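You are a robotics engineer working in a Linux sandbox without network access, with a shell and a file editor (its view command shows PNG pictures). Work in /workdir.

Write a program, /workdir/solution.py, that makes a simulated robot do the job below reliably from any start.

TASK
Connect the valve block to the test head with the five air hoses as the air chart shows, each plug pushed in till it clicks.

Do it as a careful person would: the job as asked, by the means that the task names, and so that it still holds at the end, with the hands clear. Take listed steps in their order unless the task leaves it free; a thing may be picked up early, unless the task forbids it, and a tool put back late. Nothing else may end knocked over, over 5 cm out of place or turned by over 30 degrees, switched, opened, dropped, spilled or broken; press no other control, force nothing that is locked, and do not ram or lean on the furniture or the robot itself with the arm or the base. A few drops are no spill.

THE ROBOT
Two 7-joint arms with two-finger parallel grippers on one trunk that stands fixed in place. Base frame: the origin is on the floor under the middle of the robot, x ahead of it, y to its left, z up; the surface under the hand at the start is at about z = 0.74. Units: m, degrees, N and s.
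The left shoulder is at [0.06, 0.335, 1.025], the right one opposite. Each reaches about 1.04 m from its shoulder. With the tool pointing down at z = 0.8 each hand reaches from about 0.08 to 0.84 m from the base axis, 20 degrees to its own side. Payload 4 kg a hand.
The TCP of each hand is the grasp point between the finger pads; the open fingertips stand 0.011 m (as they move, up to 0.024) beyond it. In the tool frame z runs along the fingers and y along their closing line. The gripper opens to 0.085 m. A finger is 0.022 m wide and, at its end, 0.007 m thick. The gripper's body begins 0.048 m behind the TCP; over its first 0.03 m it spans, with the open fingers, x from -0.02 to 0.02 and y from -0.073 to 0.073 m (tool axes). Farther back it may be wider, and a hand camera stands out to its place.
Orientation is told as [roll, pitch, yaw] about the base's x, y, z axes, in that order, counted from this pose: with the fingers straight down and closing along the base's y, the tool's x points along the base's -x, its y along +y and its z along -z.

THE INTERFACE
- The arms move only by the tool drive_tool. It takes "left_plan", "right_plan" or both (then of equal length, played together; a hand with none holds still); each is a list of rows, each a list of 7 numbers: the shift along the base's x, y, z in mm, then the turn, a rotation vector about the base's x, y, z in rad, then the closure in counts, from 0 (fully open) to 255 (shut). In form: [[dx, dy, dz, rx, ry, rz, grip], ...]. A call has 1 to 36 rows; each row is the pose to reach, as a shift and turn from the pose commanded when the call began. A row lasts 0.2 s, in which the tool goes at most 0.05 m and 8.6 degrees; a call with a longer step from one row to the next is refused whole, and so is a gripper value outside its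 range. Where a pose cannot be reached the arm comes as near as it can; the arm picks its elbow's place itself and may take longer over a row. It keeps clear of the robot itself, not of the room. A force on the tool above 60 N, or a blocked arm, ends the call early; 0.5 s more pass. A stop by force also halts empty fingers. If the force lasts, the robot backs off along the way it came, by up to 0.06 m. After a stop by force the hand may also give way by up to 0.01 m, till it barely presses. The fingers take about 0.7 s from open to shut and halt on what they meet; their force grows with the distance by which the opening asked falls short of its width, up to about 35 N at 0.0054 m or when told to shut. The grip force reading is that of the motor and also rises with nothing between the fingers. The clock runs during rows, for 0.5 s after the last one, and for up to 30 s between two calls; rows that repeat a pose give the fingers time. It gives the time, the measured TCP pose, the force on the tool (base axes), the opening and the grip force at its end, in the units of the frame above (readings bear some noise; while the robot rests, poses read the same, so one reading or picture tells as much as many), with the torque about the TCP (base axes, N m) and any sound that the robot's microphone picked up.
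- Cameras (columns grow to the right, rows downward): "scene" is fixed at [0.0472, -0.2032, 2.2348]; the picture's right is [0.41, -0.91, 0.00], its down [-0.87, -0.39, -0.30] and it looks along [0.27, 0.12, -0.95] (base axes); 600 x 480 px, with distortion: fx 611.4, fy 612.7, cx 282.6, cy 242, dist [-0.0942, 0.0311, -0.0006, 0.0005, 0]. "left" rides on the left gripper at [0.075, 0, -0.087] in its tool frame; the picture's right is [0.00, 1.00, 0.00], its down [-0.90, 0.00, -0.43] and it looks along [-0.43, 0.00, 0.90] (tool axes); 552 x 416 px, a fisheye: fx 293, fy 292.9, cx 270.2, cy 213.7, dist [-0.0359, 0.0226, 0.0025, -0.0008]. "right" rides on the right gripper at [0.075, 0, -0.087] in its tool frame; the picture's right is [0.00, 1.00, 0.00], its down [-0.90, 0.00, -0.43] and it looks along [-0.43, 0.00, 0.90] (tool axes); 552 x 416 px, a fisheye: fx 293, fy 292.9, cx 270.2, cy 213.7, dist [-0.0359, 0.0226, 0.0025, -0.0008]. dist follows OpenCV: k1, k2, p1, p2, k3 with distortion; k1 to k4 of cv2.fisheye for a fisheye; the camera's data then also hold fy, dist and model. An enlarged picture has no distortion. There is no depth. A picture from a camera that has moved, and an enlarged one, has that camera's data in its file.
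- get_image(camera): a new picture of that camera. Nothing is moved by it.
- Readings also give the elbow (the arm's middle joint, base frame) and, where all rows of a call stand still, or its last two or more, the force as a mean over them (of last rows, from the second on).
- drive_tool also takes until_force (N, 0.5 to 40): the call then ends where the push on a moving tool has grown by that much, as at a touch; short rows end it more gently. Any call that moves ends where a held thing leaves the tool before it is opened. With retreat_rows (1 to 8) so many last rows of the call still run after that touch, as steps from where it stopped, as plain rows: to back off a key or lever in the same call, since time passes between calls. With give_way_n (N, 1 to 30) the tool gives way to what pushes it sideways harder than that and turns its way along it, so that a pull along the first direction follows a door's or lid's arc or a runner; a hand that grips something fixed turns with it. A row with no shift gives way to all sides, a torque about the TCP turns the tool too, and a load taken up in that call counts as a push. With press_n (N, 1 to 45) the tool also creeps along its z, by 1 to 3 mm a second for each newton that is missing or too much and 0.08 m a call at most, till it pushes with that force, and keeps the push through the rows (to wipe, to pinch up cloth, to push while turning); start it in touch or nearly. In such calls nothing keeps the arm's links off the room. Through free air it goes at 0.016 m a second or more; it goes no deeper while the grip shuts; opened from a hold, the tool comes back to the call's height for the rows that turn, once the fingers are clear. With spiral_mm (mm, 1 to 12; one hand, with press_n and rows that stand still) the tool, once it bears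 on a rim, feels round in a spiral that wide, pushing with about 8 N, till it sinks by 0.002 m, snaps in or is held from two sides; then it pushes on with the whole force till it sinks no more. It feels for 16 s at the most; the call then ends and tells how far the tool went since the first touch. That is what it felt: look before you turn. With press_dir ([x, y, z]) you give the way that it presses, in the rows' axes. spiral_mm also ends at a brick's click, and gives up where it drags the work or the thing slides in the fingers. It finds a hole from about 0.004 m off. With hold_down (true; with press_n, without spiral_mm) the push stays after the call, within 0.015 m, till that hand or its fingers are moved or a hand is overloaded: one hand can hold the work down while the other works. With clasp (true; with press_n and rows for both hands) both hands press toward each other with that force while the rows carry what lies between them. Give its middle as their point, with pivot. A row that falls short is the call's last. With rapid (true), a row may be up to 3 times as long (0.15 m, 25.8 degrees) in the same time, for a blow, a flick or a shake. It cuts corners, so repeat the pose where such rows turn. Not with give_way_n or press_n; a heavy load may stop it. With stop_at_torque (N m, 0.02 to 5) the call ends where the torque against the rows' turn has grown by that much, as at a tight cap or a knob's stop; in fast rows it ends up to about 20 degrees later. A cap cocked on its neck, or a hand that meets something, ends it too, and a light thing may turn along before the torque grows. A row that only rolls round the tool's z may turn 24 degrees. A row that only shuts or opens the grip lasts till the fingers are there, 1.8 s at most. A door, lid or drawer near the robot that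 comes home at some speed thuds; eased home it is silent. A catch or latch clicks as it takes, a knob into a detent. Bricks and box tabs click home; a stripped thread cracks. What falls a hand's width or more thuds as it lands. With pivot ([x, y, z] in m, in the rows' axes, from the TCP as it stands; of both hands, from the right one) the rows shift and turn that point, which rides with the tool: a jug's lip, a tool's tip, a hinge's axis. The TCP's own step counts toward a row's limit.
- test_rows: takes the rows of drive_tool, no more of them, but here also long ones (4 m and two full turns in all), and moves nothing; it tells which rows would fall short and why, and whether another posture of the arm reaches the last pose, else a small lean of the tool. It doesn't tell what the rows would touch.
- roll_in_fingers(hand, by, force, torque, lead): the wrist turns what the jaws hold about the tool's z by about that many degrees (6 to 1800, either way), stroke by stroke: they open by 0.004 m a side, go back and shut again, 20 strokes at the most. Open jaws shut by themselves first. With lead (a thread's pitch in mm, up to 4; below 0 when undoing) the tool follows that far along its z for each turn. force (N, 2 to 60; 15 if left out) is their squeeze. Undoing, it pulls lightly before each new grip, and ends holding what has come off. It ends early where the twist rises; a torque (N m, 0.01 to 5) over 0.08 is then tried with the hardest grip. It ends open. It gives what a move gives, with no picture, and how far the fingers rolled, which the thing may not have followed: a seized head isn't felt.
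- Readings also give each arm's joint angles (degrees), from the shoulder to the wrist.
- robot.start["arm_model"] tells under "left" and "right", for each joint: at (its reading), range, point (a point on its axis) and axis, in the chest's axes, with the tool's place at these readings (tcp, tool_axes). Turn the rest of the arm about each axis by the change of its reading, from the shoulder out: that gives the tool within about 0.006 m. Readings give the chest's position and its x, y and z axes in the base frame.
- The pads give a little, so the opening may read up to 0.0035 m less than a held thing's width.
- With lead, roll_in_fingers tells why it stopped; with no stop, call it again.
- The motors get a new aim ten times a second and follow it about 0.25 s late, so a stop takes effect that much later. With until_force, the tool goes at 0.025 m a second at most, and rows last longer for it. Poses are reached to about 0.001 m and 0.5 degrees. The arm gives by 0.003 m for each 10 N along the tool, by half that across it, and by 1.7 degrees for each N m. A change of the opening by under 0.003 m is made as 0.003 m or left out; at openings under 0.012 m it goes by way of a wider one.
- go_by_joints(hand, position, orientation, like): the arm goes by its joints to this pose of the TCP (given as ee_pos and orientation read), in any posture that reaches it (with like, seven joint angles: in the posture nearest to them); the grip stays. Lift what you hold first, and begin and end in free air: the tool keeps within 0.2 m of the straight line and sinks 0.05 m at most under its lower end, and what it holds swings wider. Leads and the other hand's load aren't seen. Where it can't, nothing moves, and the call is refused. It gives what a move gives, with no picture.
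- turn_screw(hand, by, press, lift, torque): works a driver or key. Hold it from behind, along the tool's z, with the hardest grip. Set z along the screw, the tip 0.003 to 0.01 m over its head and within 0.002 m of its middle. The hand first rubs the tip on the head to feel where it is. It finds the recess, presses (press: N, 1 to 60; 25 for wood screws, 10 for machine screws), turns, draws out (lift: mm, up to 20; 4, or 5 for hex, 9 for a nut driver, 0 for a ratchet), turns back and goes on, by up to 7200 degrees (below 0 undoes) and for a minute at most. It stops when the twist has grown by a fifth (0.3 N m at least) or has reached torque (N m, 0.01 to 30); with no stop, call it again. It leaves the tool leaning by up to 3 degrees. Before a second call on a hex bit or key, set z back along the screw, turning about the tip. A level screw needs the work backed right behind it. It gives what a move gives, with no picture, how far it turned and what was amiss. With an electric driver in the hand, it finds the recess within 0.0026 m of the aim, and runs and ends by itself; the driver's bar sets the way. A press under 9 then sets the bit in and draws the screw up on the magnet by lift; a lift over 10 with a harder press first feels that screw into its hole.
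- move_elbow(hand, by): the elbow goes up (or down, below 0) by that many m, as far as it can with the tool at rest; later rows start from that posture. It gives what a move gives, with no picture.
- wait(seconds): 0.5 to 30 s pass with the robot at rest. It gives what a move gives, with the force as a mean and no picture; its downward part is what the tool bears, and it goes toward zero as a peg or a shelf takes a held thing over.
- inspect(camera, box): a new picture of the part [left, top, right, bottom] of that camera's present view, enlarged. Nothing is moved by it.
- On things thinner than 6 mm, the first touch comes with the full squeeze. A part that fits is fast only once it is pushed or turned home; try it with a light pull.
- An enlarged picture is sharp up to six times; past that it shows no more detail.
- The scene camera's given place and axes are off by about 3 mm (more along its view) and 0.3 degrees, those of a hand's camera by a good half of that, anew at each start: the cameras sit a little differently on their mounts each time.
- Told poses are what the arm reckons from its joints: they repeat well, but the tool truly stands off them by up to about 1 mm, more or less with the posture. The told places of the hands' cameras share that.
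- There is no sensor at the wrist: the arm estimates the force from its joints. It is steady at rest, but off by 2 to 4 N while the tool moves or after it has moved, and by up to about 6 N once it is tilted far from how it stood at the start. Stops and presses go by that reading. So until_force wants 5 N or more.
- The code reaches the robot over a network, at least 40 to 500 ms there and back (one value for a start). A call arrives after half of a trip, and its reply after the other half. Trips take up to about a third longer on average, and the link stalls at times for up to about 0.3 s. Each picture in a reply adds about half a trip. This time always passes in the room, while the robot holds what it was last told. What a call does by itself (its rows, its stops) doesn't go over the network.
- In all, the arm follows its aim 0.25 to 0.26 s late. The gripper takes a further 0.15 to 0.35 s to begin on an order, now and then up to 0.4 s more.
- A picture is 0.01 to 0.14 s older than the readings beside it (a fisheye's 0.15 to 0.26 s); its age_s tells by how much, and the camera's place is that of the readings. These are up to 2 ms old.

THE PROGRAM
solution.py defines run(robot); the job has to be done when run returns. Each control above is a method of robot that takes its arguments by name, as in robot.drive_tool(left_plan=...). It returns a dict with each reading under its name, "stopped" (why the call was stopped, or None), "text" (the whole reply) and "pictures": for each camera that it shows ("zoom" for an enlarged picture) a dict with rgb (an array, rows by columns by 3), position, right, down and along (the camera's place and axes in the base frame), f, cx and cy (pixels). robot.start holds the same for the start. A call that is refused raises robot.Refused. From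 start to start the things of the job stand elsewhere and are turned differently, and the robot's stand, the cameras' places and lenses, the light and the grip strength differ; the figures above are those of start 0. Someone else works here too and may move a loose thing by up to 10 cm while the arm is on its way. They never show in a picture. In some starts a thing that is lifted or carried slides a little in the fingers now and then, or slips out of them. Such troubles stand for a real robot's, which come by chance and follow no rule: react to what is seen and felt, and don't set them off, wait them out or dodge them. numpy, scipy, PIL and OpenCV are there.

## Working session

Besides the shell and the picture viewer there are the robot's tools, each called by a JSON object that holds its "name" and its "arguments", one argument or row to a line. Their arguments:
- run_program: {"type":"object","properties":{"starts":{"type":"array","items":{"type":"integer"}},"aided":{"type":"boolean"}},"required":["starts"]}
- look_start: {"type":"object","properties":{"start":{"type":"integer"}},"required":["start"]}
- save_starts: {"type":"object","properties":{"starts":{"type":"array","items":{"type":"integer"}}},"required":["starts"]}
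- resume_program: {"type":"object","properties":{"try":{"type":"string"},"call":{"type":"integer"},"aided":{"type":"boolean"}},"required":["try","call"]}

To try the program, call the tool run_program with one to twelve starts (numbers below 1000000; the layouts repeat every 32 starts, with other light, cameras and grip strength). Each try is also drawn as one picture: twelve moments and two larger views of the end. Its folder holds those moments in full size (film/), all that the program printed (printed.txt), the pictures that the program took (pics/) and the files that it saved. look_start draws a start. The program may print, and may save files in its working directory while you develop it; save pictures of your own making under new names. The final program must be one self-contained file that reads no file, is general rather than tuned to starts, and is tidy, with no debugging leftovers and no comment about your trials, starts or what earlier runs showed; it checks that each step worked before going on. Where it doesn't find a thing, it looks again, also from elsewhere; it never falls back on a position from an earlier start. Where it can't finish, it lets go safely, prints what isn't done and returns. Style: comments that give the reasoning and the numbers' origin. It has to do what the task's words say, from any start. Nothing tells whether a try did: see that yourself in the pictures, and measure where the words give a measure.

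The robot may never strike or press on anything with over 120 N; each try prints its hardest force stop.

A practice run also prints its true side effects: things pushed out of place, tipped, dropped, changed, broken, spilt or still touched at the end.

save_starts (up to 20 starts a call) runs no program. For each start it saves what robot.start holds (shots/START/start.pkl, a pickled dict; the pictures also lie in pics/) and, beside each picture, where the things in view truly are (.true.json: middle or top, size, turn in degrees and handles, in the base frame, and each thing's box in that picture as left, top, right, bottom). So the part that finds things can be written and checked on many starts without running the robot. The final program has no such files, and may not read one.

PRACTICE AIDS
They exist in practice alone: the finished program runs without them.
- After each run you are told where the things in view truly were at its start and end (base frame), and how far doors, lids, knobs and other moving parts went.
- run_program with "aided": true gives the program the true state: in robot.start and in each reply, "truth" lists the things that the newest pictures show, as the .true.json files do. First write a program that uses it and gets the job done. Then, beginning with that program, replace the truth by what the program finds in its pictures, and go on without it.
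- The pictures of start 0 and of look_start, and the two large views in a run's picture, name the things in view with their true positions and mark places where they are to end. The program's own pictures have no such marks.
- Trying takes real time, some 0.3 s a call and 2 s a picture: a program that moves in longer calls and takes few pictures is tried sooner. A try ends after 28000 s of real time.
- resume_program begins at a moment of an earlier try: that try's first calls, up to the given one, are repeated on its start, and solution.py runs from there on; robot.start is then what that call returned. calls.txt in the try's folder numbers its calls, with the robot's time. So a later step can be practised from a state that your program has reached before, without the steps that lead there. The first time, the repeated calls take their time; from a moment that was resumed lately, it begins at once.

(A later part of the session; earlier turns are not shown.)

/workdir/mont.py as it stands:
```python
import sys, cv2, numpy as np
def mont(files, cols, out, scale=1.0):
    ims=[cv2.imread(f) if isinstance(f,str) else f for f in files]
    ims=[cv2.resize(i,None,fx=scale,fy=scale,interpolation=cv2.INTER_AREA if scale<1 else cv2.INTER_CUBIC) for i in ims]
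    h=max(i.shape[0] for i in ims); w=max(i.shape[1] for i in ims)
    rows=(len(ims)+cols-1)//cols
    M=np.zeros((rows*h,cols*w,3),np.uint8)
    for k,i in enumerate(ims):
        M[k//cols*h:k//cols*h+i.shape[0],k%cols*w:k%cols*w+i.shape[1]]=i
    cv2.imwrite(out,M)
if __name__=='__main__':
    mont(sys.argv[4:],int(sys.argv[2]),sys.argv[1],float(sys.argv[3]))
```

{"name": "run_program", "arguments": {
  "starts": [640,643,646,649,651,654,656,657,660,663,666,669],
  "aided": false
}}

```text
start 640: the program ran to its end; ended at 438 s after 209 calls; force stops 0; side effects: none; picture: runs/083_start640/film.png
truly, at the start (base frame, m): blue air hose middle [0.312, -0.117, 0.744]; blue hose plug middle [0.282, 0.167, 0.748], turned -174.0 degrees; blue hose plug middle [0.343, -0.4, 0.748], turned 6.0 degrees; red air hose middle [0.388, 0.078, 0.744]; red hose plug middle [0.441, 0.358, 0.748], turned 169.0 degrees; red hose plug middle [0.334, -0.202, 0.749], turned -11.0 degrees; green air hose middle [0.332, -0.01, 0.744]; green hose plug middle [0.313, 0.274, 0.748], turned -176.0 degrees; green hose plug middle [0.351, -0.294, 0.748], turned 4.0 degrees; yellow air hose middle [0.487, 0.019, 0.744]; yellow hose plug middle [0.484, 0.303, 0.748], turned -173.0 degrees; yellow hose plug middle [0.483, -0.265, 0.748], turned 1.0 degrees; white air hose middle [0.479, -0.084, 0.746]; white hose plug middle [0.431, 0.197, 0.749], turned 15.0 degrees; white hose plug middle [0.503, -0.367, 0.749], turned 178.0 degrees; air chart middle [0.78, 0.261, 0.873], turned -86.0 degrees
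truly, at the end (base frame, m): blue air hose middle [0.378, -0.014, 0.769]; blue hose plug middle [0.52, 0.08, 0.792], turned 90.0 degrees; blue hose plug middle [0.52, -0.108, 0.792], turned 90.0 degrees; red air hose middle [0.39, 0.003, 0.765]; red hose plug middle [0.52, 0.152, 0.792], turned 90.0 degrees; red hose plug middle [0.52, -0.144, 0.792], turned 90.0 degrees; green air hose middle [0.378, -0.082, 0.77]; green hose plug middle [0.52, 0.008, 0.792], turned 90.0 degrees; green hose plug middle [0.52, -0.18, 0.792], turned 90.0 degrees; yellow air hose middle [0.395, -0.049, 0.77]; yellow hose plug middle [0.52, 0.116, 0.792], turned 90.0 degrees; yellow hose plug middle [0.52, -0.216, 0.792], turned 90.0 degrees; white air hose middle [0.389, -0.104, 0.767]; white hose plug middle [0.52, 0.044, 0.792], turned 90.0 degrees; white hose plug middle [0.52, -0.252, 0.792], turned 89.0 degrees
All five hoses are connected as the chart shows.

start 643: the program ran to its end; ended at 399 s after 170 calls; force stops 0; side effects: none; picture: runs/083_start643/film.png
truly, at the start (base frame, m): blue air hose middle [0.283, -0.124, 0.744]; blue hose plug middle [0.295, 0.16, 0.748], turned 177.0 degrees; blue hose plug middle [0.27, -0.409, 0.748], turned -3.0 degrees; red air hose middle [0.318, 0.018, 0.744]; red hose plug middle [0.306, 0.303, 0.748], turned -178.0 degrees; red hose plug middle [0.329, -0.267, 0.748], turned 2.0 degrees; green air hose middle [0.466, 0.009, 0.746]; green hose plug middle [0.463, 0.294, 0.748], turned 176.0 degrees; green hose plug middle [0.476, -0.275, 0.748], turned 2.0 degrees; yellow air hose middle [0.41, 0.051, 0.744]; yellow hose plug middle [0.429, 0.336, 0.748], turned 176.0 degrees; yellow hose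 plug middle [0.391, -0.233, 0.748], turned -4.0 degrees; white air hose middle [0.466, -0.124, 0.744]; white hose plug middle [0.494, 0.159, 0.748], turned 174.0 degrees; white hose plug middle [0.442, -0.408, 0.748], turned -3.0 degrees; air chart middle [0.738, 0.245, 0.873], turned -71.0 degrees
truly, at the end (base frame, m): blue air hose middle [0.378, -0.011, 0.769]; blue hose plug middle [0.52, 0.08, 0.792], turned 90.0 degrees; blue hose plug middle [0.52, -0.108, 0.792], turned 90.0 degrees; red air hose middle [0.39, 0.004, 0.768]; red hose plug middle [0.52, 0.152, 0.792], turned 90.0 degrees; red hose plug middle [0.52, -0.144, 0.792], turned 90.0 degrees; green air hose middle [0.379, -0.086, 0.764]; green hose plug middle [0.52, 0.008, 0.792], turned 90.0 degrees; green hose plug middle [0.52, -0.18, 0.792], turned 90.0 degrees; yellow air hose middle [0.397, -0.05, 0.764]; yellow hose plug middle [0.52, 0.116, 0.792], turned 90.0 degrees; yellow hose plug middle [0.52, -0.216, 0.792], turned 90.0 degrees; white air hose middle [0.39, -0.103, 0.771]; white hose plug middle [0.52, 0.044, 0.792], turned 89.0 degrees; white hose plug middle [0.52, -0.252, 0.792], turned 90.0 degrees; air chart middle [0.738, 0.245, 0.873], turned -71.0 degrees
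All five hoses are connected as the chart shows.

start 646: the program ran to its end; ended at 426 s after 196 calls; force stops 0; side effects: none; picture: runs/083_start646/film.png
truly, at the start (base frame, m): blue air hose middle [0.343, 0.045, 0.744]; blue hose plug middle [0.375, 0.328, 0.748], turned 173.0 degrees; blue hose plug middle [0.31, -0.238, 0.748], turned -6.0 degrees; red air hose middle [0.494, -0.134, 0.748]; red hose plug middle [0.555, 0.144, 0.748], turned 170.0 degrees; red hose plug middle [0.416, -0.408, 0.748], turned -17.0 degrees; green air hose middle [0.467, -0.17, 0.745]; green hose plug middle [0.416, 0.105, 0.748], turned 176.0 degrees; green hose plug middle [0.557, -0.438, 0.748], turned 15.0 degrees; yellow air hose middle [0.497, 0.039, 0.744]; yellow hose plug middle [0.452, 0.321, 0.748], turned -170.0 degrees; yellow hose plug middle [0.544, -0.242, 0.748], turned 7.0 degrees; white air hose middle [0.489, -0.074, 0.745]; white hose plug middle [0.483, 0.21, 0.748], turned 175.0 degrees; white hose plug middle [0.488, -0.358, 0.748], turned -6.0 degrees
truly, at the end (base frame, m): blue air hose middle [0.428, -0.012, 0.77]; blue hose plug middle [0.57, 0.08, 0.792], turned 90.0 degrees; blue hose plug middle [0.57, -0.108, 0.792], turned 90.0 degrees; red air hose middle [0.441, 0.003, 0.765]; red hose plug middle [0.57, 0.152, 0.792], turned 90.0 degrees; red hose plug middle [0.57, -0.144, 0.792], turned 90.0 degrees; green air hose middle [0.429, -0.085, 0.768]; green hose plug middle [0.57, 0.008, 0.792], turned 90.0 degrees; green hose plug middle [0.57, -0.18, 0.792], turned 90.0 degrees; yellow air hose middle [0.445, -0.051, 0.769]; yellow hose plug middle [0.57, 0.116, 0.792], turned 90.0 degrees;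 yellow hose plug middle [0.57, -0.216, 0.792], turned 90.0 degrees; white air hose middle [0.441, -0.104, 0.766]; white hose plug middle [0.57, 0.044, 0.792], turned 90.0 degrees; white hose plug middle [0.57, -0.252, 0.792], turned 90.0 degrees; air chart middle [0.827, 0.226, 0.873], turned -93.0 degrees
Trying again: the right fingers shut on 18.0 mm
All five hoses are connected as the chart shows.

start 649: the program ran to its end; ended at 362 s after 157 calls; force stops 0; side effects: none; picture: runs/083_start649/film.png
truly, at the start (base frame, m): blue air hose middle [0.314, 0.077, 0.746]; blue hose plug middle [0.352, 0.355, 0.748], turned -175.0 degrees; blue hose plug middle [0.235, -0.195, 0.748], turned -14.0 degrees; red air hose middle [0.287, 0.019, 0.744]; red hose plug middle [0.283, 0.302, 0.748], turned 172.0 degrees; red hose plug middle [0.294, -0.264, 0.748], turned -6.0 degrees; green air hose middle [0.426, -0.066, 0.744]; green hose plug middle [0.456, 0.215, 0.748], turned -177.0 degrees; green hose plug middle [0.388, -0.346, 0.748], turned 1.0 degrees; yellow air hose middle [0.5, 0.013, 0.744]; yellow hose plug middle [0.518, 0.297, 0.748], turned 176.0 degrees; yellow hose plug middle [0.482, -0.271, 0.748], turned -4.0 degrees; white air hose middle [0.399, 0.01, 0.745]; white hose plug middle [0.385, 0.294, 0.748], turned 176.0 degrees; white hose plug middle [0.446, -0.27, 0.748], turned 12.0 degrees
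truly, at the end (base frame, m): blue air hose middle [0.379, 0.038, 0.767]; blue hose plug middle [0.52, 0.13, 0.792], turned 90.0 degrees; blue hose plug middle [0.52, -0.058, 0.792], turned 90.0 degrees; red air hose middle [0.388, 0.055, 0.773]; red hose plug middle [0.52, 0.202, 0.792], turned 90.0 degrees; red hose plug middle [0.52, -0.094, 0.792], turned 90.0 degrees; green air hose middle [0.379, -0.036, 0.766]; green hose plug middle [0.52, 0.058, 0.792], turned 90.0 degrees; green hose plug middle [0.52, -0.13, 0.792], turned 90.0 degrees; yellow air hose middle [0.397, 0.0, 0.765]; yellow hose plug middle [0.52, 0.166, 0.792], turned 90.0 degrees; yellow hose plug middle [0.52, -0.166, 0.792], turned 90.0 degrees; white air hose middle [0.39, -0.054, 0.765]; white hose plug middle [0.52, 0.094, 0.792], turned 90.0 degrees; white hose plug middle [0.52, -0.202, 0.792], turned 90.0 degrees
All five hoses are connected as the chart shows.

start 651: the program ran to its end; ended at 436 s after 197 calls; force stops 0; side effects: none; picture: runs/083_start651/film.png
truly, at the start (base frame, m): blue air hose middle [0.372, -0.19, 0.746]; blue hose plug middle [0.526, 0.027, 0.749], turned 122.0 degrees; blue hose plug middle [0.333, -0.462, 0.748], turned 1.0 degrees; red air hose middle [0.337, -0.061, 0.744]; red hose plug middle [0.309, 0.222, 0.748], turned -180.0 degrees; red hose plug middle [0.367, -0.345, 0.748], turned 4.0 degrees; green air hose middle [0.384, -0.174, 0.744]; green hose plug middle [0.395, 0.111, 0.748], turned 178.0 degrees; green hose plug middle [0.372, -0.459, 0.748], turned -2.0 degrees; yellow air hose middle [0.545, -0.077, 0.744]; yellow hose plug middle [0.571, 0.207, 0.748], turned 175.0 degrees; yellow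 hose plug middle [0.523, -0.361, 0.748], turned -4.0 degrees; white air hose middle [0.524, -0.174, 0.744]; white hose plug middle [0.549, 0.11, 0.748], turned 176.0 degrees; white hose plug middle [0.499, -0.458, 0.748], turned -4.0 degrees; air chart middle [0.795, 0.203, 0.873], turned -71.0 degrees
truly, at the end (base frame, m): blue air hose middle [0.434, -0.144, 0.766]; blue hose plug middle [0.57, -0.02, 0.792], turned 90.0 degrees; blue hose plug middle [0.57, -0.208, 0.792], turned 90.0 degrees; red air hose middle [0.438, -0.095, 0.773]; red hose plug middle [0.57, 0.052, 0.792], turned 90.0 degrees; red hose plug middle [0.57, -0.244, 0.792], turned 90.0 degrees; green air hose middle [0.428, -0.187, 0.768]; green hose plug middle [0.57, -0.092, 0.792], turned 90.0 degrees; green hose plug middle [0.57, -0.28, 0.792], turned 90.0 degrees; yellow air hose middle [0.447, -0.15, 0.765]; yellow hose plug middle [0.57, 0.016, 0.792], turned 90.0 degrees; yellow hose plug middle [0.57, -0.316, 0.792], turned 90.0 degrees; white air hose middle [0.443, -0.189, 0.765]; white hose plug middle [0.57, -0.056, 0.792], turned 90.0 degrees; white hose plug middle [0.57, -0.352, 0.792], turned 90.0 degrees; air chart middle [0.795, 0.203, 0.873], turned -71.0 degrees
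Trying again: stopped in row 2 (right hand): the held thing left the tool; the commanded pose is now the measured one
All five hoses are connected as the chart shows.

start 654: the program ran to its end; ended at 378 s after 186 calls; force stops 0; side effects: none; picture: runs/083_start654/film.png
truly, at the start (base frame, m): blue air hose middle [0.435, 0.091, 0.746]; blue hose plug middle [0.477, 0.372, 0.748], turned 173.0 degrees; blue hose plug middle [0.353, -0.179, 0.748], turned -24.0 degrees; red air hose middle [0.389, 0.01, 0.744]; red hose plug middle [0.378, 0.293, 0.748], turned 176.0 degrees; red hose plug middle [0.418, -0.272, 0.748], turned 1.0 degrees; green air hose middle [0.535, 0.096, 0.744]; green hose plug middle [0.601, 0.374, 0.748], turned 167.0 degrees; green hose plug middle [0.469, -0.181, 0.748], turned -13.0 degrees; yellow air hose middle [0.606, -0.069, 0.744]; yellow hose plug middle [0.607, 0.216, 0.748], turned 179.0 degrees; yellow hose plug middle [0.606, -0.354, 0.748], turned 0.0 degrees; white air hose middle [0.576, 0.007, 0.744]; white hose plug middle [0.601, 0.291, 0.748], turned 174.0 degrees; white hose plug middle [0.55, -0.277, 0.748], turned -5.0 degrees; air chart middle [0.85, 0.231, 0.873], turned -97.0 degrees
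truly, at the end (base frame, m): blue air hose middle [0.478, 0.037, 0.768]; blue hose plug middle [0.62, 0.13, 0.792], turned 90.0 degrees; blue hose plug middle [0.62, -0.058, 0.792], turned 90.0 degrees; red air hose middle [0.488, 0.055, 0.773]; red hose plug middle [0.62, 0.202, 0.792], turned 90.0 degrees; red hose plug middle [0.62, -0.094, 0.792], turned 90.0 degrees; green air hose middle [0.479, -0.036, 0.767]; green hose plug middle [0.62, 0.058, 0.792], turned 90.0 degrees; green hose plug middle [0.62, -0.13, 0.792], turned 90.0 degrees; yellow air hose middle [0.496, 0.0, 0.767]; yellow hose plug middle [0.62, 0.166, 0.792], turned 90.0 degrees; yellow hose plug middle [0.62, -0.166, 0.792], turned 90.0 degrees; white air hose middle [0.491, -0.053, 0.764]; white hose plug middle [0.62, 0.094, 0.792], turned 90.0 degrees; white hose plug middle [0.62, -0.202, 0.792], turned 90.0 degrees; air chart middle [0.85, 0.231, 0.873], turned -97.0 degrees
All five hoses are connected as the chart shows.

start 656: the program ran to its end; ended at 551 s after 239 calls; force stops 0; side effects: none; picture: runs/083_start656/film.png
truly, at the start (base frame, m): blue air hose middle [0.363, -0.121, 0.744]; blue hose plug middle [0.348, 0.163, 0.748], turned -177.0 degrees; blue hose plug middle [0.378, -0.406, 0.748], turned 3.0 degrees; red air hose middle [0.384, -0.056, 0.744]; red hose plug middle [0.358, 0.227, 0.748], turned -175.0 degrees; red hose plug middle [0.41, -0.34, 0.748], turned 5.0 degrees; green air hose middle [0.506, -0.229, 0.748]; green hose plug middle [0.438, 0.046, 0.748], turned -162.0 degrees; green hose plug middle [0.586, -0.501, 0.748], turned 19.0 degrees; yellow air hose middle [0.478, -0.087, 0.745]; yellow hose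 plug middle [0.463, 0.195, 0.748], turned 175.0 degrees; yellow hose plug middle [0.523, -0.366, 0.748], turned 7.0 degrees; white air hose middle [0.503, -0.16, 0.746]; white hose plug middle [0.553, 0.119, 0.748], turned 178.0 degrees; white hose plug middle [0.443, -0.439, 0.748], turned -9.0 degrees
truly, at the end (base frame, m): blue air hose middle [0.479, -0.11, 0.767]; blue hose plug middle [0.62, -0.02, 0.792], turned 90.0 degrees; blue hose plug middle [0.62, -0.208, 0.792], turned 90.0 degrees; red air hose middle [0.49, -0.095, 0.765]; red hose plug middle [0.62, 0.052, 0.792], turned 90.0 degrees; red hose plug middle [0.62, -0.244, 0.792], turned 90.0 degrees; green air hose middle [0.522, -0.245, 0.77]; green hose plug middle [0.62, -0.092, 0.792], turned 92.0 degrees; green hose plug middle [0.62, -0.28, 0.792], turned 91.0 degrees; yellow air hose middle [0.51, -0.133, 0.768]; yellow hose plug middle [0.62, 0.016, 0.792], turned 90.0 degrees; yellow hose plug middle [0.62, -0.316, 0.792], turned 89.0 degrees; white air hose middle [0.493, -0.212, 0.765]; white hose plug middle [0.62, -0.056, 0.792], turned 90.0 degrees; white hose plug middle [0.62, -0.352, 0.792], turned 90.0 degrees; air chart middle [0.853, 0.188, 0.873], turned -85.0 degrees
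Trying again: stopped in row 1 (right hand): the force on the tool changed by as much as was asked; the commanded pose now lies on the row's line, as far along as the tool got
All five hoses are connected as the chart shows.

start 657: the program ran to its end; ended at 413 s after 195 calls; force stops 0; side effects: none; picture: runs/083_start657/film.png
truly, at the start (base frame, m): blue air hose middle [0.417, -0.196, 0.749]; blue hose plug middle [0.627, -0.033, 0.748], turned 110.0 degrees; blue hose plug middle [0.342, -0.445, 0.748], turned 8.0 degrees; red air hose middle [0.269, -0.041, 0.744]; red hose plug middle [0.29, 0.243, 0.748], turned 175.0 degrees; red hose plug middle [0.254, -0.326, 0.748], turned -4.0 degrees; green air hose middle [0.33, 0.033, 0.744]; green hose plug middle [0.315, 0.318, 0.748], turned -178.0 degrees; green hose plug middle [0.364, -0.249, 0.748], turned 12.0 degrees; yellow air hose middle [0.418, 0.037, 0.744]; yellow hose plug middle [0.367, 0.317, 0.748], turned -170.0 degrees; yellow hose plug middle [0.468, -0.244, 0.748], turned 10.0 degrees; white air hose middle [0.483, -0.103, 0.744]; white hose plug middle [0.471, 0.182, 0.748], turned -178.0 degrees; white hose plug middle [0.495, -0.388, 0.748], turned 2.0 degrees; air chart middle [0.764, 0.323, 0.873], turned -103.0 degrees
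truly, at the end (base frame, m): blue air hose middle [0.38, -0.033, 0.769]; blue hose plug middle [0.52, 0.08, 0.792], turned 90.0 degrees; blue hose plug middle [0.52, -0.108, 0.792], turned 90.0 degrees; red air hose middle [0.388, 0.005, 0.775]; red hose plug middle [0.52, 0.152, 0.792], turned 90.0 degrees; red hose plug middle [0.52, -0.144, 0.792], turned 90.0 degrees; green air hose middle [0.383, -0.062, 0.768]; green hose plug middle [0.52, 0.008, 0.792], turned 89.0 degrees; green hose plug middle [0.52, -0.18, 0.792], turned 90.0 degrees; yellow air hose middle [0.397, -0.056, 0.764]; yellow hose plug middle [0.52, 0.116, 0.792], turned 90.0 degrees; yellow hose plug middle [0.52, -0.216, 0.792], turned 90.0 degrees; white air hose middle [0.395, -0.087, 0.765]; white hose plug middle [0.52, 0.044, 0.792], turned 90.0 degrees; white hose plug middle [0.52, -0.252, 0.792], turned 90.0 degrees
All five hoses are connected as the chart shows.

start 660: the program ran to its end; ended at 296 s after 150 calls; force stops 0; side effects: none; picture: runs/083_start660/film.png
truly, at the start (base frame, m): blue air hose middle [0.349, -0.218, 0.744]; blue hose plug middle [0.338, 0.067, 0.748], turned -178.0 degrees; blue hose plug middle [0.359, -0.502, 0.748], turned 2.0 degrees; red air hose middle [0.407, -0.046, 0.746]; red hose plug middle [0.458, 0.233, 0.748], turned 176.0 degrees; red hose plug middle [0.371, -0.327, 0.748], turned 2.0 degrees; green air hose middle [0.417, -0.167, 0.744]; green hose plug middle [0.414, 0.118, 0.748], turned 177.0 degrees; green hose plug middle [0.408, -0.451, 0.748], turned -5.0 degrees; yellow air hose middle [0.522, -0.07, 0.744]; yellow hose plug middle [0.537, 0.215, 0.748], turned 178.0 degrees; yellow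 hose plug middle [0.507, -0.354, 0.748], turned -3.0 degrees; white air hose middle [0.47, -0.129, 0.744]; white hose plug middle [0.52, 0.148, 0.748], turned 158.0 degrees; white hose plug middle [0.468, -0.413, 0.748], turned 1.0 degrees; air chart middle [0.851, 0.079, 0.873], turned -94.0 degrees
truly, at the end (base frame, m): blue air hose middle [0.437, -0.143, 0.765]; blue hose plug middle [0.57, -0.02, 0.792], turned 90.0 degrees; blue hose plug middle [0.57, -0.208, 0.792], turned 90.0 degrees; red air hose middle [0.446, -0.12, 0.77]; red hose plug middle [0.57, 0.052, 0.792], turned 90.0 degrees; red hose plug middle [0.57, -0.244, 0.792], turned 90.0 degrees; green air hose middle [0.429, -0.183, 0.767]; green hose plug middle [0.57, -0.092, 0.792], turned 90.0 degrees; green hose plug middle [0.57, -0.28, 0.792], turned 90.0 degrees; yellow air hose middle [0.447, -0.149, 0.764]; yellow hose plug middle [0.57, 0.016, 0.792], turned 90.0 degrees; yellow hose plug middle [0.57, -0.316, 0.792], turned 90.0 degrees; white air hose middle [0.443, -0.185, 0.766]; white hose plug middle [0.57, -0.056, 0.792], turned 90.0 degrees; white hose plug middle [0.57, -0.351, 0.792], turned 89.0 degrees
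All five hoses are connected as the chart shows.

start 663: the program ran to its end; ended at 476 s after 217 calls; force stops 0; side effects: none; picture: runs/083_start663/film.png
truly, at the start (base frame, m): blue air hose middle [0.258, -0.04, 0.744]; blue hose plug middle [0.254, 0.245, 0.748], turned -179.0 degrees; blue hose plug middle [0.261, -0.325, 0.748], turned 1.0 degrees; red air hose middle [0.424, -0.145, 0.745]; red hose plug middle [0.51, 0.125, 0.748], turned 165.0 degrees; red hose plug middle [0.366, -0.421, 0.748], turned 0.0 degrees; green air hose middle [0.326, -0.013, 0.744]; green hose plug middle [0.302, 0.271, 0.748], turned -175.0 degrees; green hose plug middle [0.349, -0.297, 0.748], turned 4.0 degrees; yellow air hose middle [0.457, -0.031, 0.746]; yellow hose plug middle [0.377, 0.242, 0.748], turned -161.0 degrees; yellow hose plug middle [0.506, -0.311, 0.748], turned 6.0 degrees; white air hose middle [0.446, -0.044, 0.744]; white hose plug middle [0.449, 0.24, 0.748], turned -173.0 degrees; white hose plug middle [0.428, -0.328, 0.748], turned -3.0 degrees; air chart middle [0.744, 0.239, 0.873], turned -75.0 degrees
truly, at the end (base frame, m): blue air hose middle [0.378, -0.014, 0.767]; blue hose plug middle [0.52, 0.08, 0.792], turned 90.0 degrees; blue hose plug middle [0.52, -0.108, 0.792], turned 90.0 degrees; red air hose middle [0.39, 0.005, 0.765]; red hose plug middle [0.52, 0.152, 0.792], turned 90.0 degrees; red hose plug middle [0.52, -0.144, 0.792], turned 90.0 degrees; green air hose middle [0.378, -0.083, 0.769]; green hose plug middle [0.52, 0.008, 0.792], turned 90.0 degrees; green hose plug middle [0.52, -0.18, 0.792], turned 90.0 degrees; yellow air hose middle [0.397, -0.05, 0.765]; yellow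 hose plug middle [0.52, 0.116, 0.792], turned 90.0 degrees; yellow hose plug middle [0.52, -0.216, 0.792], turned 90.0 degrees; white air hose middle [0.39, -0.104, 0.767]; white hose plug middle [0.52, 0.044, 0.792], turned 90.0 degrees; white hose plug middle [0.52, -0.252, 0.792], turned 90.0 degrees; air chart middle [0.744, 0.239, 0.873], turned -75.0 degrees
Trying again: stopped in row 5 (right hand): the force on the tool changed by as much as was asked; the commanded pose now lies on the row's line, as far along as the tool got
All five hoses are connected as the chart shows.

start 666: the program ran to its end; ended at 455 s after 211 calls; force stops 0; side effects: none; picture: runs/083_start666/film.png
truly, at the start (base frame, m): blue air hose middle [0.402, 0.016, 0.744]; blue hose plug middle [0.435, 0.299, 0.748], turned 173.0 degrees; blue hose plug middle [0.37, -0.267, 0.748], turned -7.0 degrees; red air hose middle [0.517, 0.048, 0.744]; red hose plug middle [0.522, 0.333, 0.748], turned -178.0 degrees; red hose plug middle [0.516, -0.236, 0.748], turned -1.0 degrees; green air hose middle [0.528, 0.043, 0.746]; green hose plug middle [0.474, 0.323, 0.748], turned -171.0 degrees; green hose plug middle [0.586, -0.236, 0.748], turned 12.0 degrees; yellow air hose middle [0.574, -0.152, 0.744]; yellow hose plug middle [0.57, 0.133, 0.748], turned -174.0 degrees; yellow hose plug middle [0.562, -0.437, 0.748], turned -3.0 degrees; white air hose middle [0.6, -0.002, 0.744]; white hose plug middle [0.588, 0.283, 0.748], turned -177.0 degrees; white hose plug middle [0.612, -0.287, 0.748], turned 3.0 degrees; air chart middle [0.82, 0.224, 0.873], turned -70.0 degrees
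truly, at the end (base frame, m): blue air hose middle [0.478, -0.01, 0.768]; blue hose plug middle [0.62, 0.08, 0.792], turned 90.0 degrees; blue hose plug middle [0.62, -0.108, 0.792], turned 90.0 degrees; red air hose middle [0.489, 0.004, 0.768]; red hose plug middle [0.62, 0.152, 0.792], turned 90.0 degrees; red hose plug middle [0.62, -0.144, 0.792], turned 90.0 degrees; green air hose middle [0.482, -0.088, 0.769]; green hose plug middle [0.62, 0.008, 0.792], turned 90.0 degrees; green hose plug middle [0.62, -0.18, 0.792], turned 90.0 degrees; yellow air hose middle [0.496, -0.049, 0.768]; yellow hose plug middle [0.62, 0.116, 0.792], turned 90.0 degrees; yellow hose plug middle [0.62, -0.216, 0.792], turned 90.0 degrees; white air hose middle [0.491, -0.103, 0.764]; white hose plug middle [0.62, 0.044, 0.792], turned 90.0 degrees; white hose plug middle [0.62, -0.252, 0.792], turned 90.0 degrees; air chart middle [0.82, 0.224, 0.873], turned -70.0 degrees
All five hoses are connected as the chart shows.

start 669: the program ran to its end; ended at 442 s after 199 calls; force stops 0; side effects: none; picture: runs/083_start669/film.png
truly, at the start (base frame, m): blue air hose middle [0.342, -0.018, 0.744]; blue hose plug middle [0.346, 0.267, 0.748], turned 179.0 degrees; blue hose plug middle [0.338, -0.303, 0.748], turned -1.0 degrees; red air hose middle [0.402, -0.179, 0.744]; red hose plug middle [0.367, 0.104, 0.748], turned -173.0 degrees; red hose plug middle [0.438, -0.462, 0.748], turned 7.0 degrees; green air hose middle [0.465, 0.016, 0.746]; green hose plug middle [0.47, 0.296, 0.748], turned 169.0 degrees; green hose plug middle [0.54, -0.253, 0.748], turned 26.0 degrees; yellow air hose middle [0.561, -0.096, 0.744]; yellow hose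 plug middle [0.54, 0.188, 0.748], turned -176.0 degrees; yellow hose plug middle [0.582, -0.381, 0.748], turned 4.0 degrees; white air hose middle [0.522, -0.164, 0.744]; white hose plug middle [0.49, 0.117, 0.748], turned -166.0 degrees; white hose plug middle [0.532, -0.449, 0.748], turned 5.0 degrees; air chart middle [0.823, 0.196, 0.873], turned -78.0 degrees
truly, at the end (base frame, m): blue air hose middle [0.429, -0.064, 0.767]; blue hose plug middle [0.57, 0.03, 0.792], turned 90.0 degrees; blue hose plug middle [0.57, -0.158, 0.792], turned 90.0 degrees; red air hose middle [0.439, -0.045, 0.772]; red hose plug middle [0.57, 0.102, 0.792], turned 90.0 degrees; red hose plug middle [0.57, -0.194, 0.792], turned 90.0 degrees; green air hose middle [0.428, -0.132, 0.767]; green hose plug middle [0.57, -0.042, 0.792], turned 89.0 degrees; green hose plug middle [0.57, -0.23, 0.792], turned 91.0 degrees; yellow air hose middle [0.447, -0.1, 0.765]; yellow hose plug middle [0.57, 0.066, 0.792], turned 90.0 degrees; yellow hose plug middle [0.57, -0.266, 0.792], turned 90.0 degrees; white air hose middle [0.44, -0.153, 0.765]; white hose plug middle [0.57, -0.006, 0.792], turned 90.0 degrees; white hose plug middle [0.57, -0.302, 0.792], turned 90.0 degrees; air chart middle [0.823, 0.196, 0.873], turned -78.0 degrees
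Trying again: stopped in row 4 (right hand): the force on the tool changed by as much as was asked; the commanded pose now lies on the row's line, as far along as the tool got
All five hoses are connected as the chart shows.
```

View /workdir/runs/083_start656/film.png

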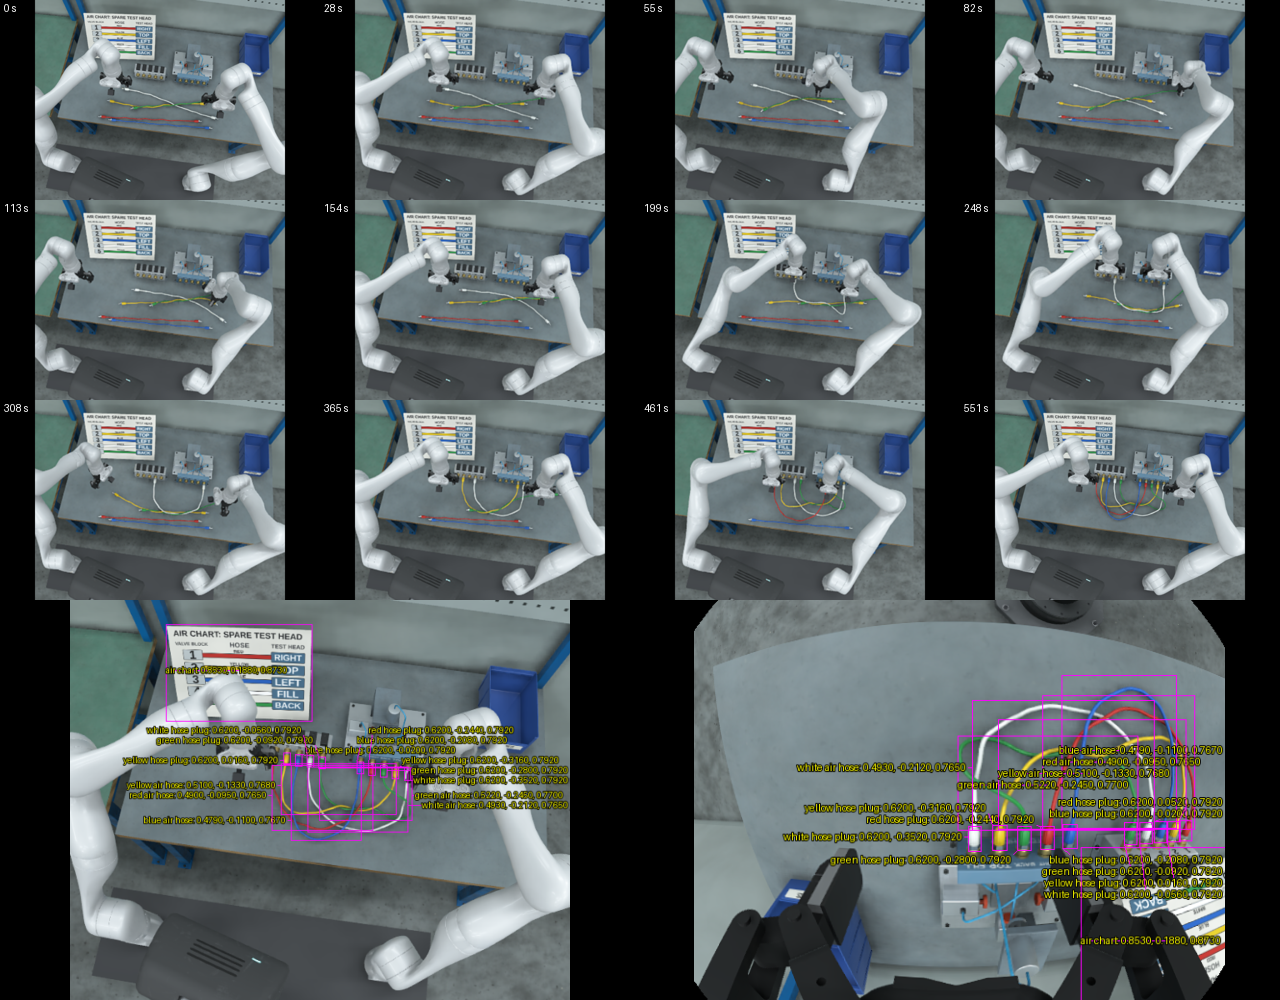

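```bash
cd /workdir && ls runs/083_start656 runs/083_start656/film; ls runs/083_start656/pics | head -14 | tr '\n' ' '; ls runs/083_start656/pics/*.png | tail -14 | tr '\n' ' '; cmp solution.py solution_final_v3.py && echo same
```

```text
runs/083_start656:
calls.txt
film
film.png
pics
printed.txt
solution.py

runs/083_start656/film:
00_0s.png
01_28s.png
02_55s.png
03_82s.png
04_113s.png
05_154s.png
06_199s.png
07_248s.png
08_308s.png
09_365s.png
10_461s.png
11_551s.png
000_left.json 000_left.png 000_right.json 000_right.png 000_scene.json 000_scene.png 005_left.json 005_left.png 006_right.json 006_right.png 009_zoom.json 009_zoom.png 010_zoom.json 010_zoom.png runs/083_start656/pics/247_zoom.png runs/083_start656/pics/248_zoom.png runs/083_start656/pics/256_zoom.png runs/083_start656/pics/263_zoom.png runs/083_start656/pics/269_zoom.png runs/083_start656/pics/270_zoom.png runs/083_start656/pics/272_zoom.png runs/083_start656/pics/273_zoom.png runs/083_start656/pics/274_zoom.png runs/083_start656/pics/275_zoom.png runs/083_start656/pics/276_zoom.png runs/083_start656/pics/277_zoom.png runs/083_start656/pics/278_zoom.png runs/083_start656/pics/279_zoom.png same
```

```bash
cd /workdir && ls runs/083_start656/pics/*zoom.png | head -4; P=runs/083_start656/pics; python3 mont.py view/check656.png 3 0.55 $(ls $P/*zoom.png | head -3) $P/272_zoom.png $P/277_zoom.png runs/083_start656/film/11_551s.png
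```

```text
runs/083_start656/pics/009_zoom.png
runs/083_start656/pics/010_zoom.png
runs/083_start656/pics/012_zoom.png
runs/083_start656/pics/013_zoom.png
```

View /workdir/view/check656.png

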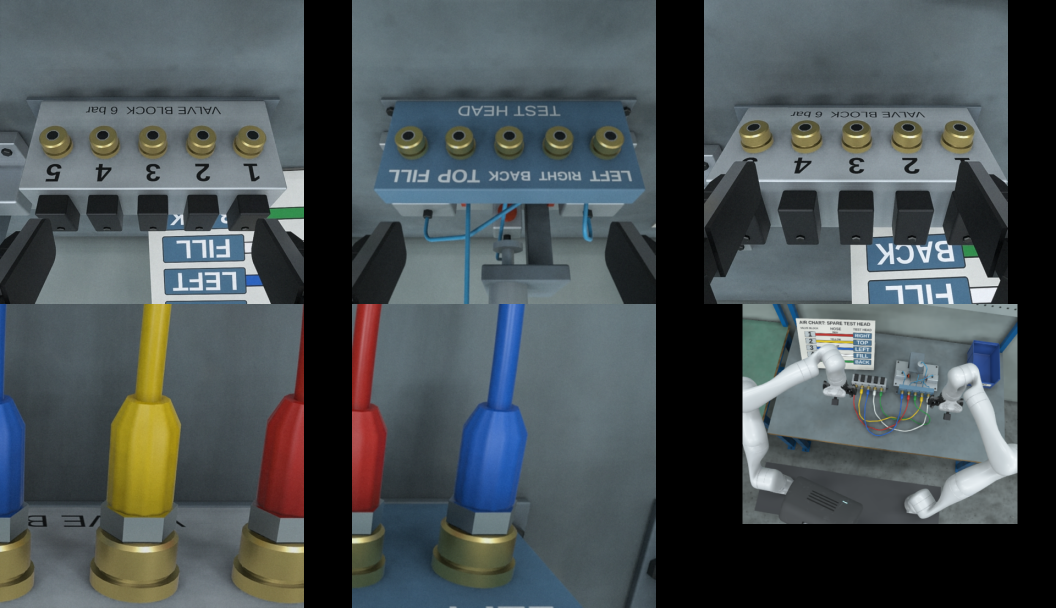

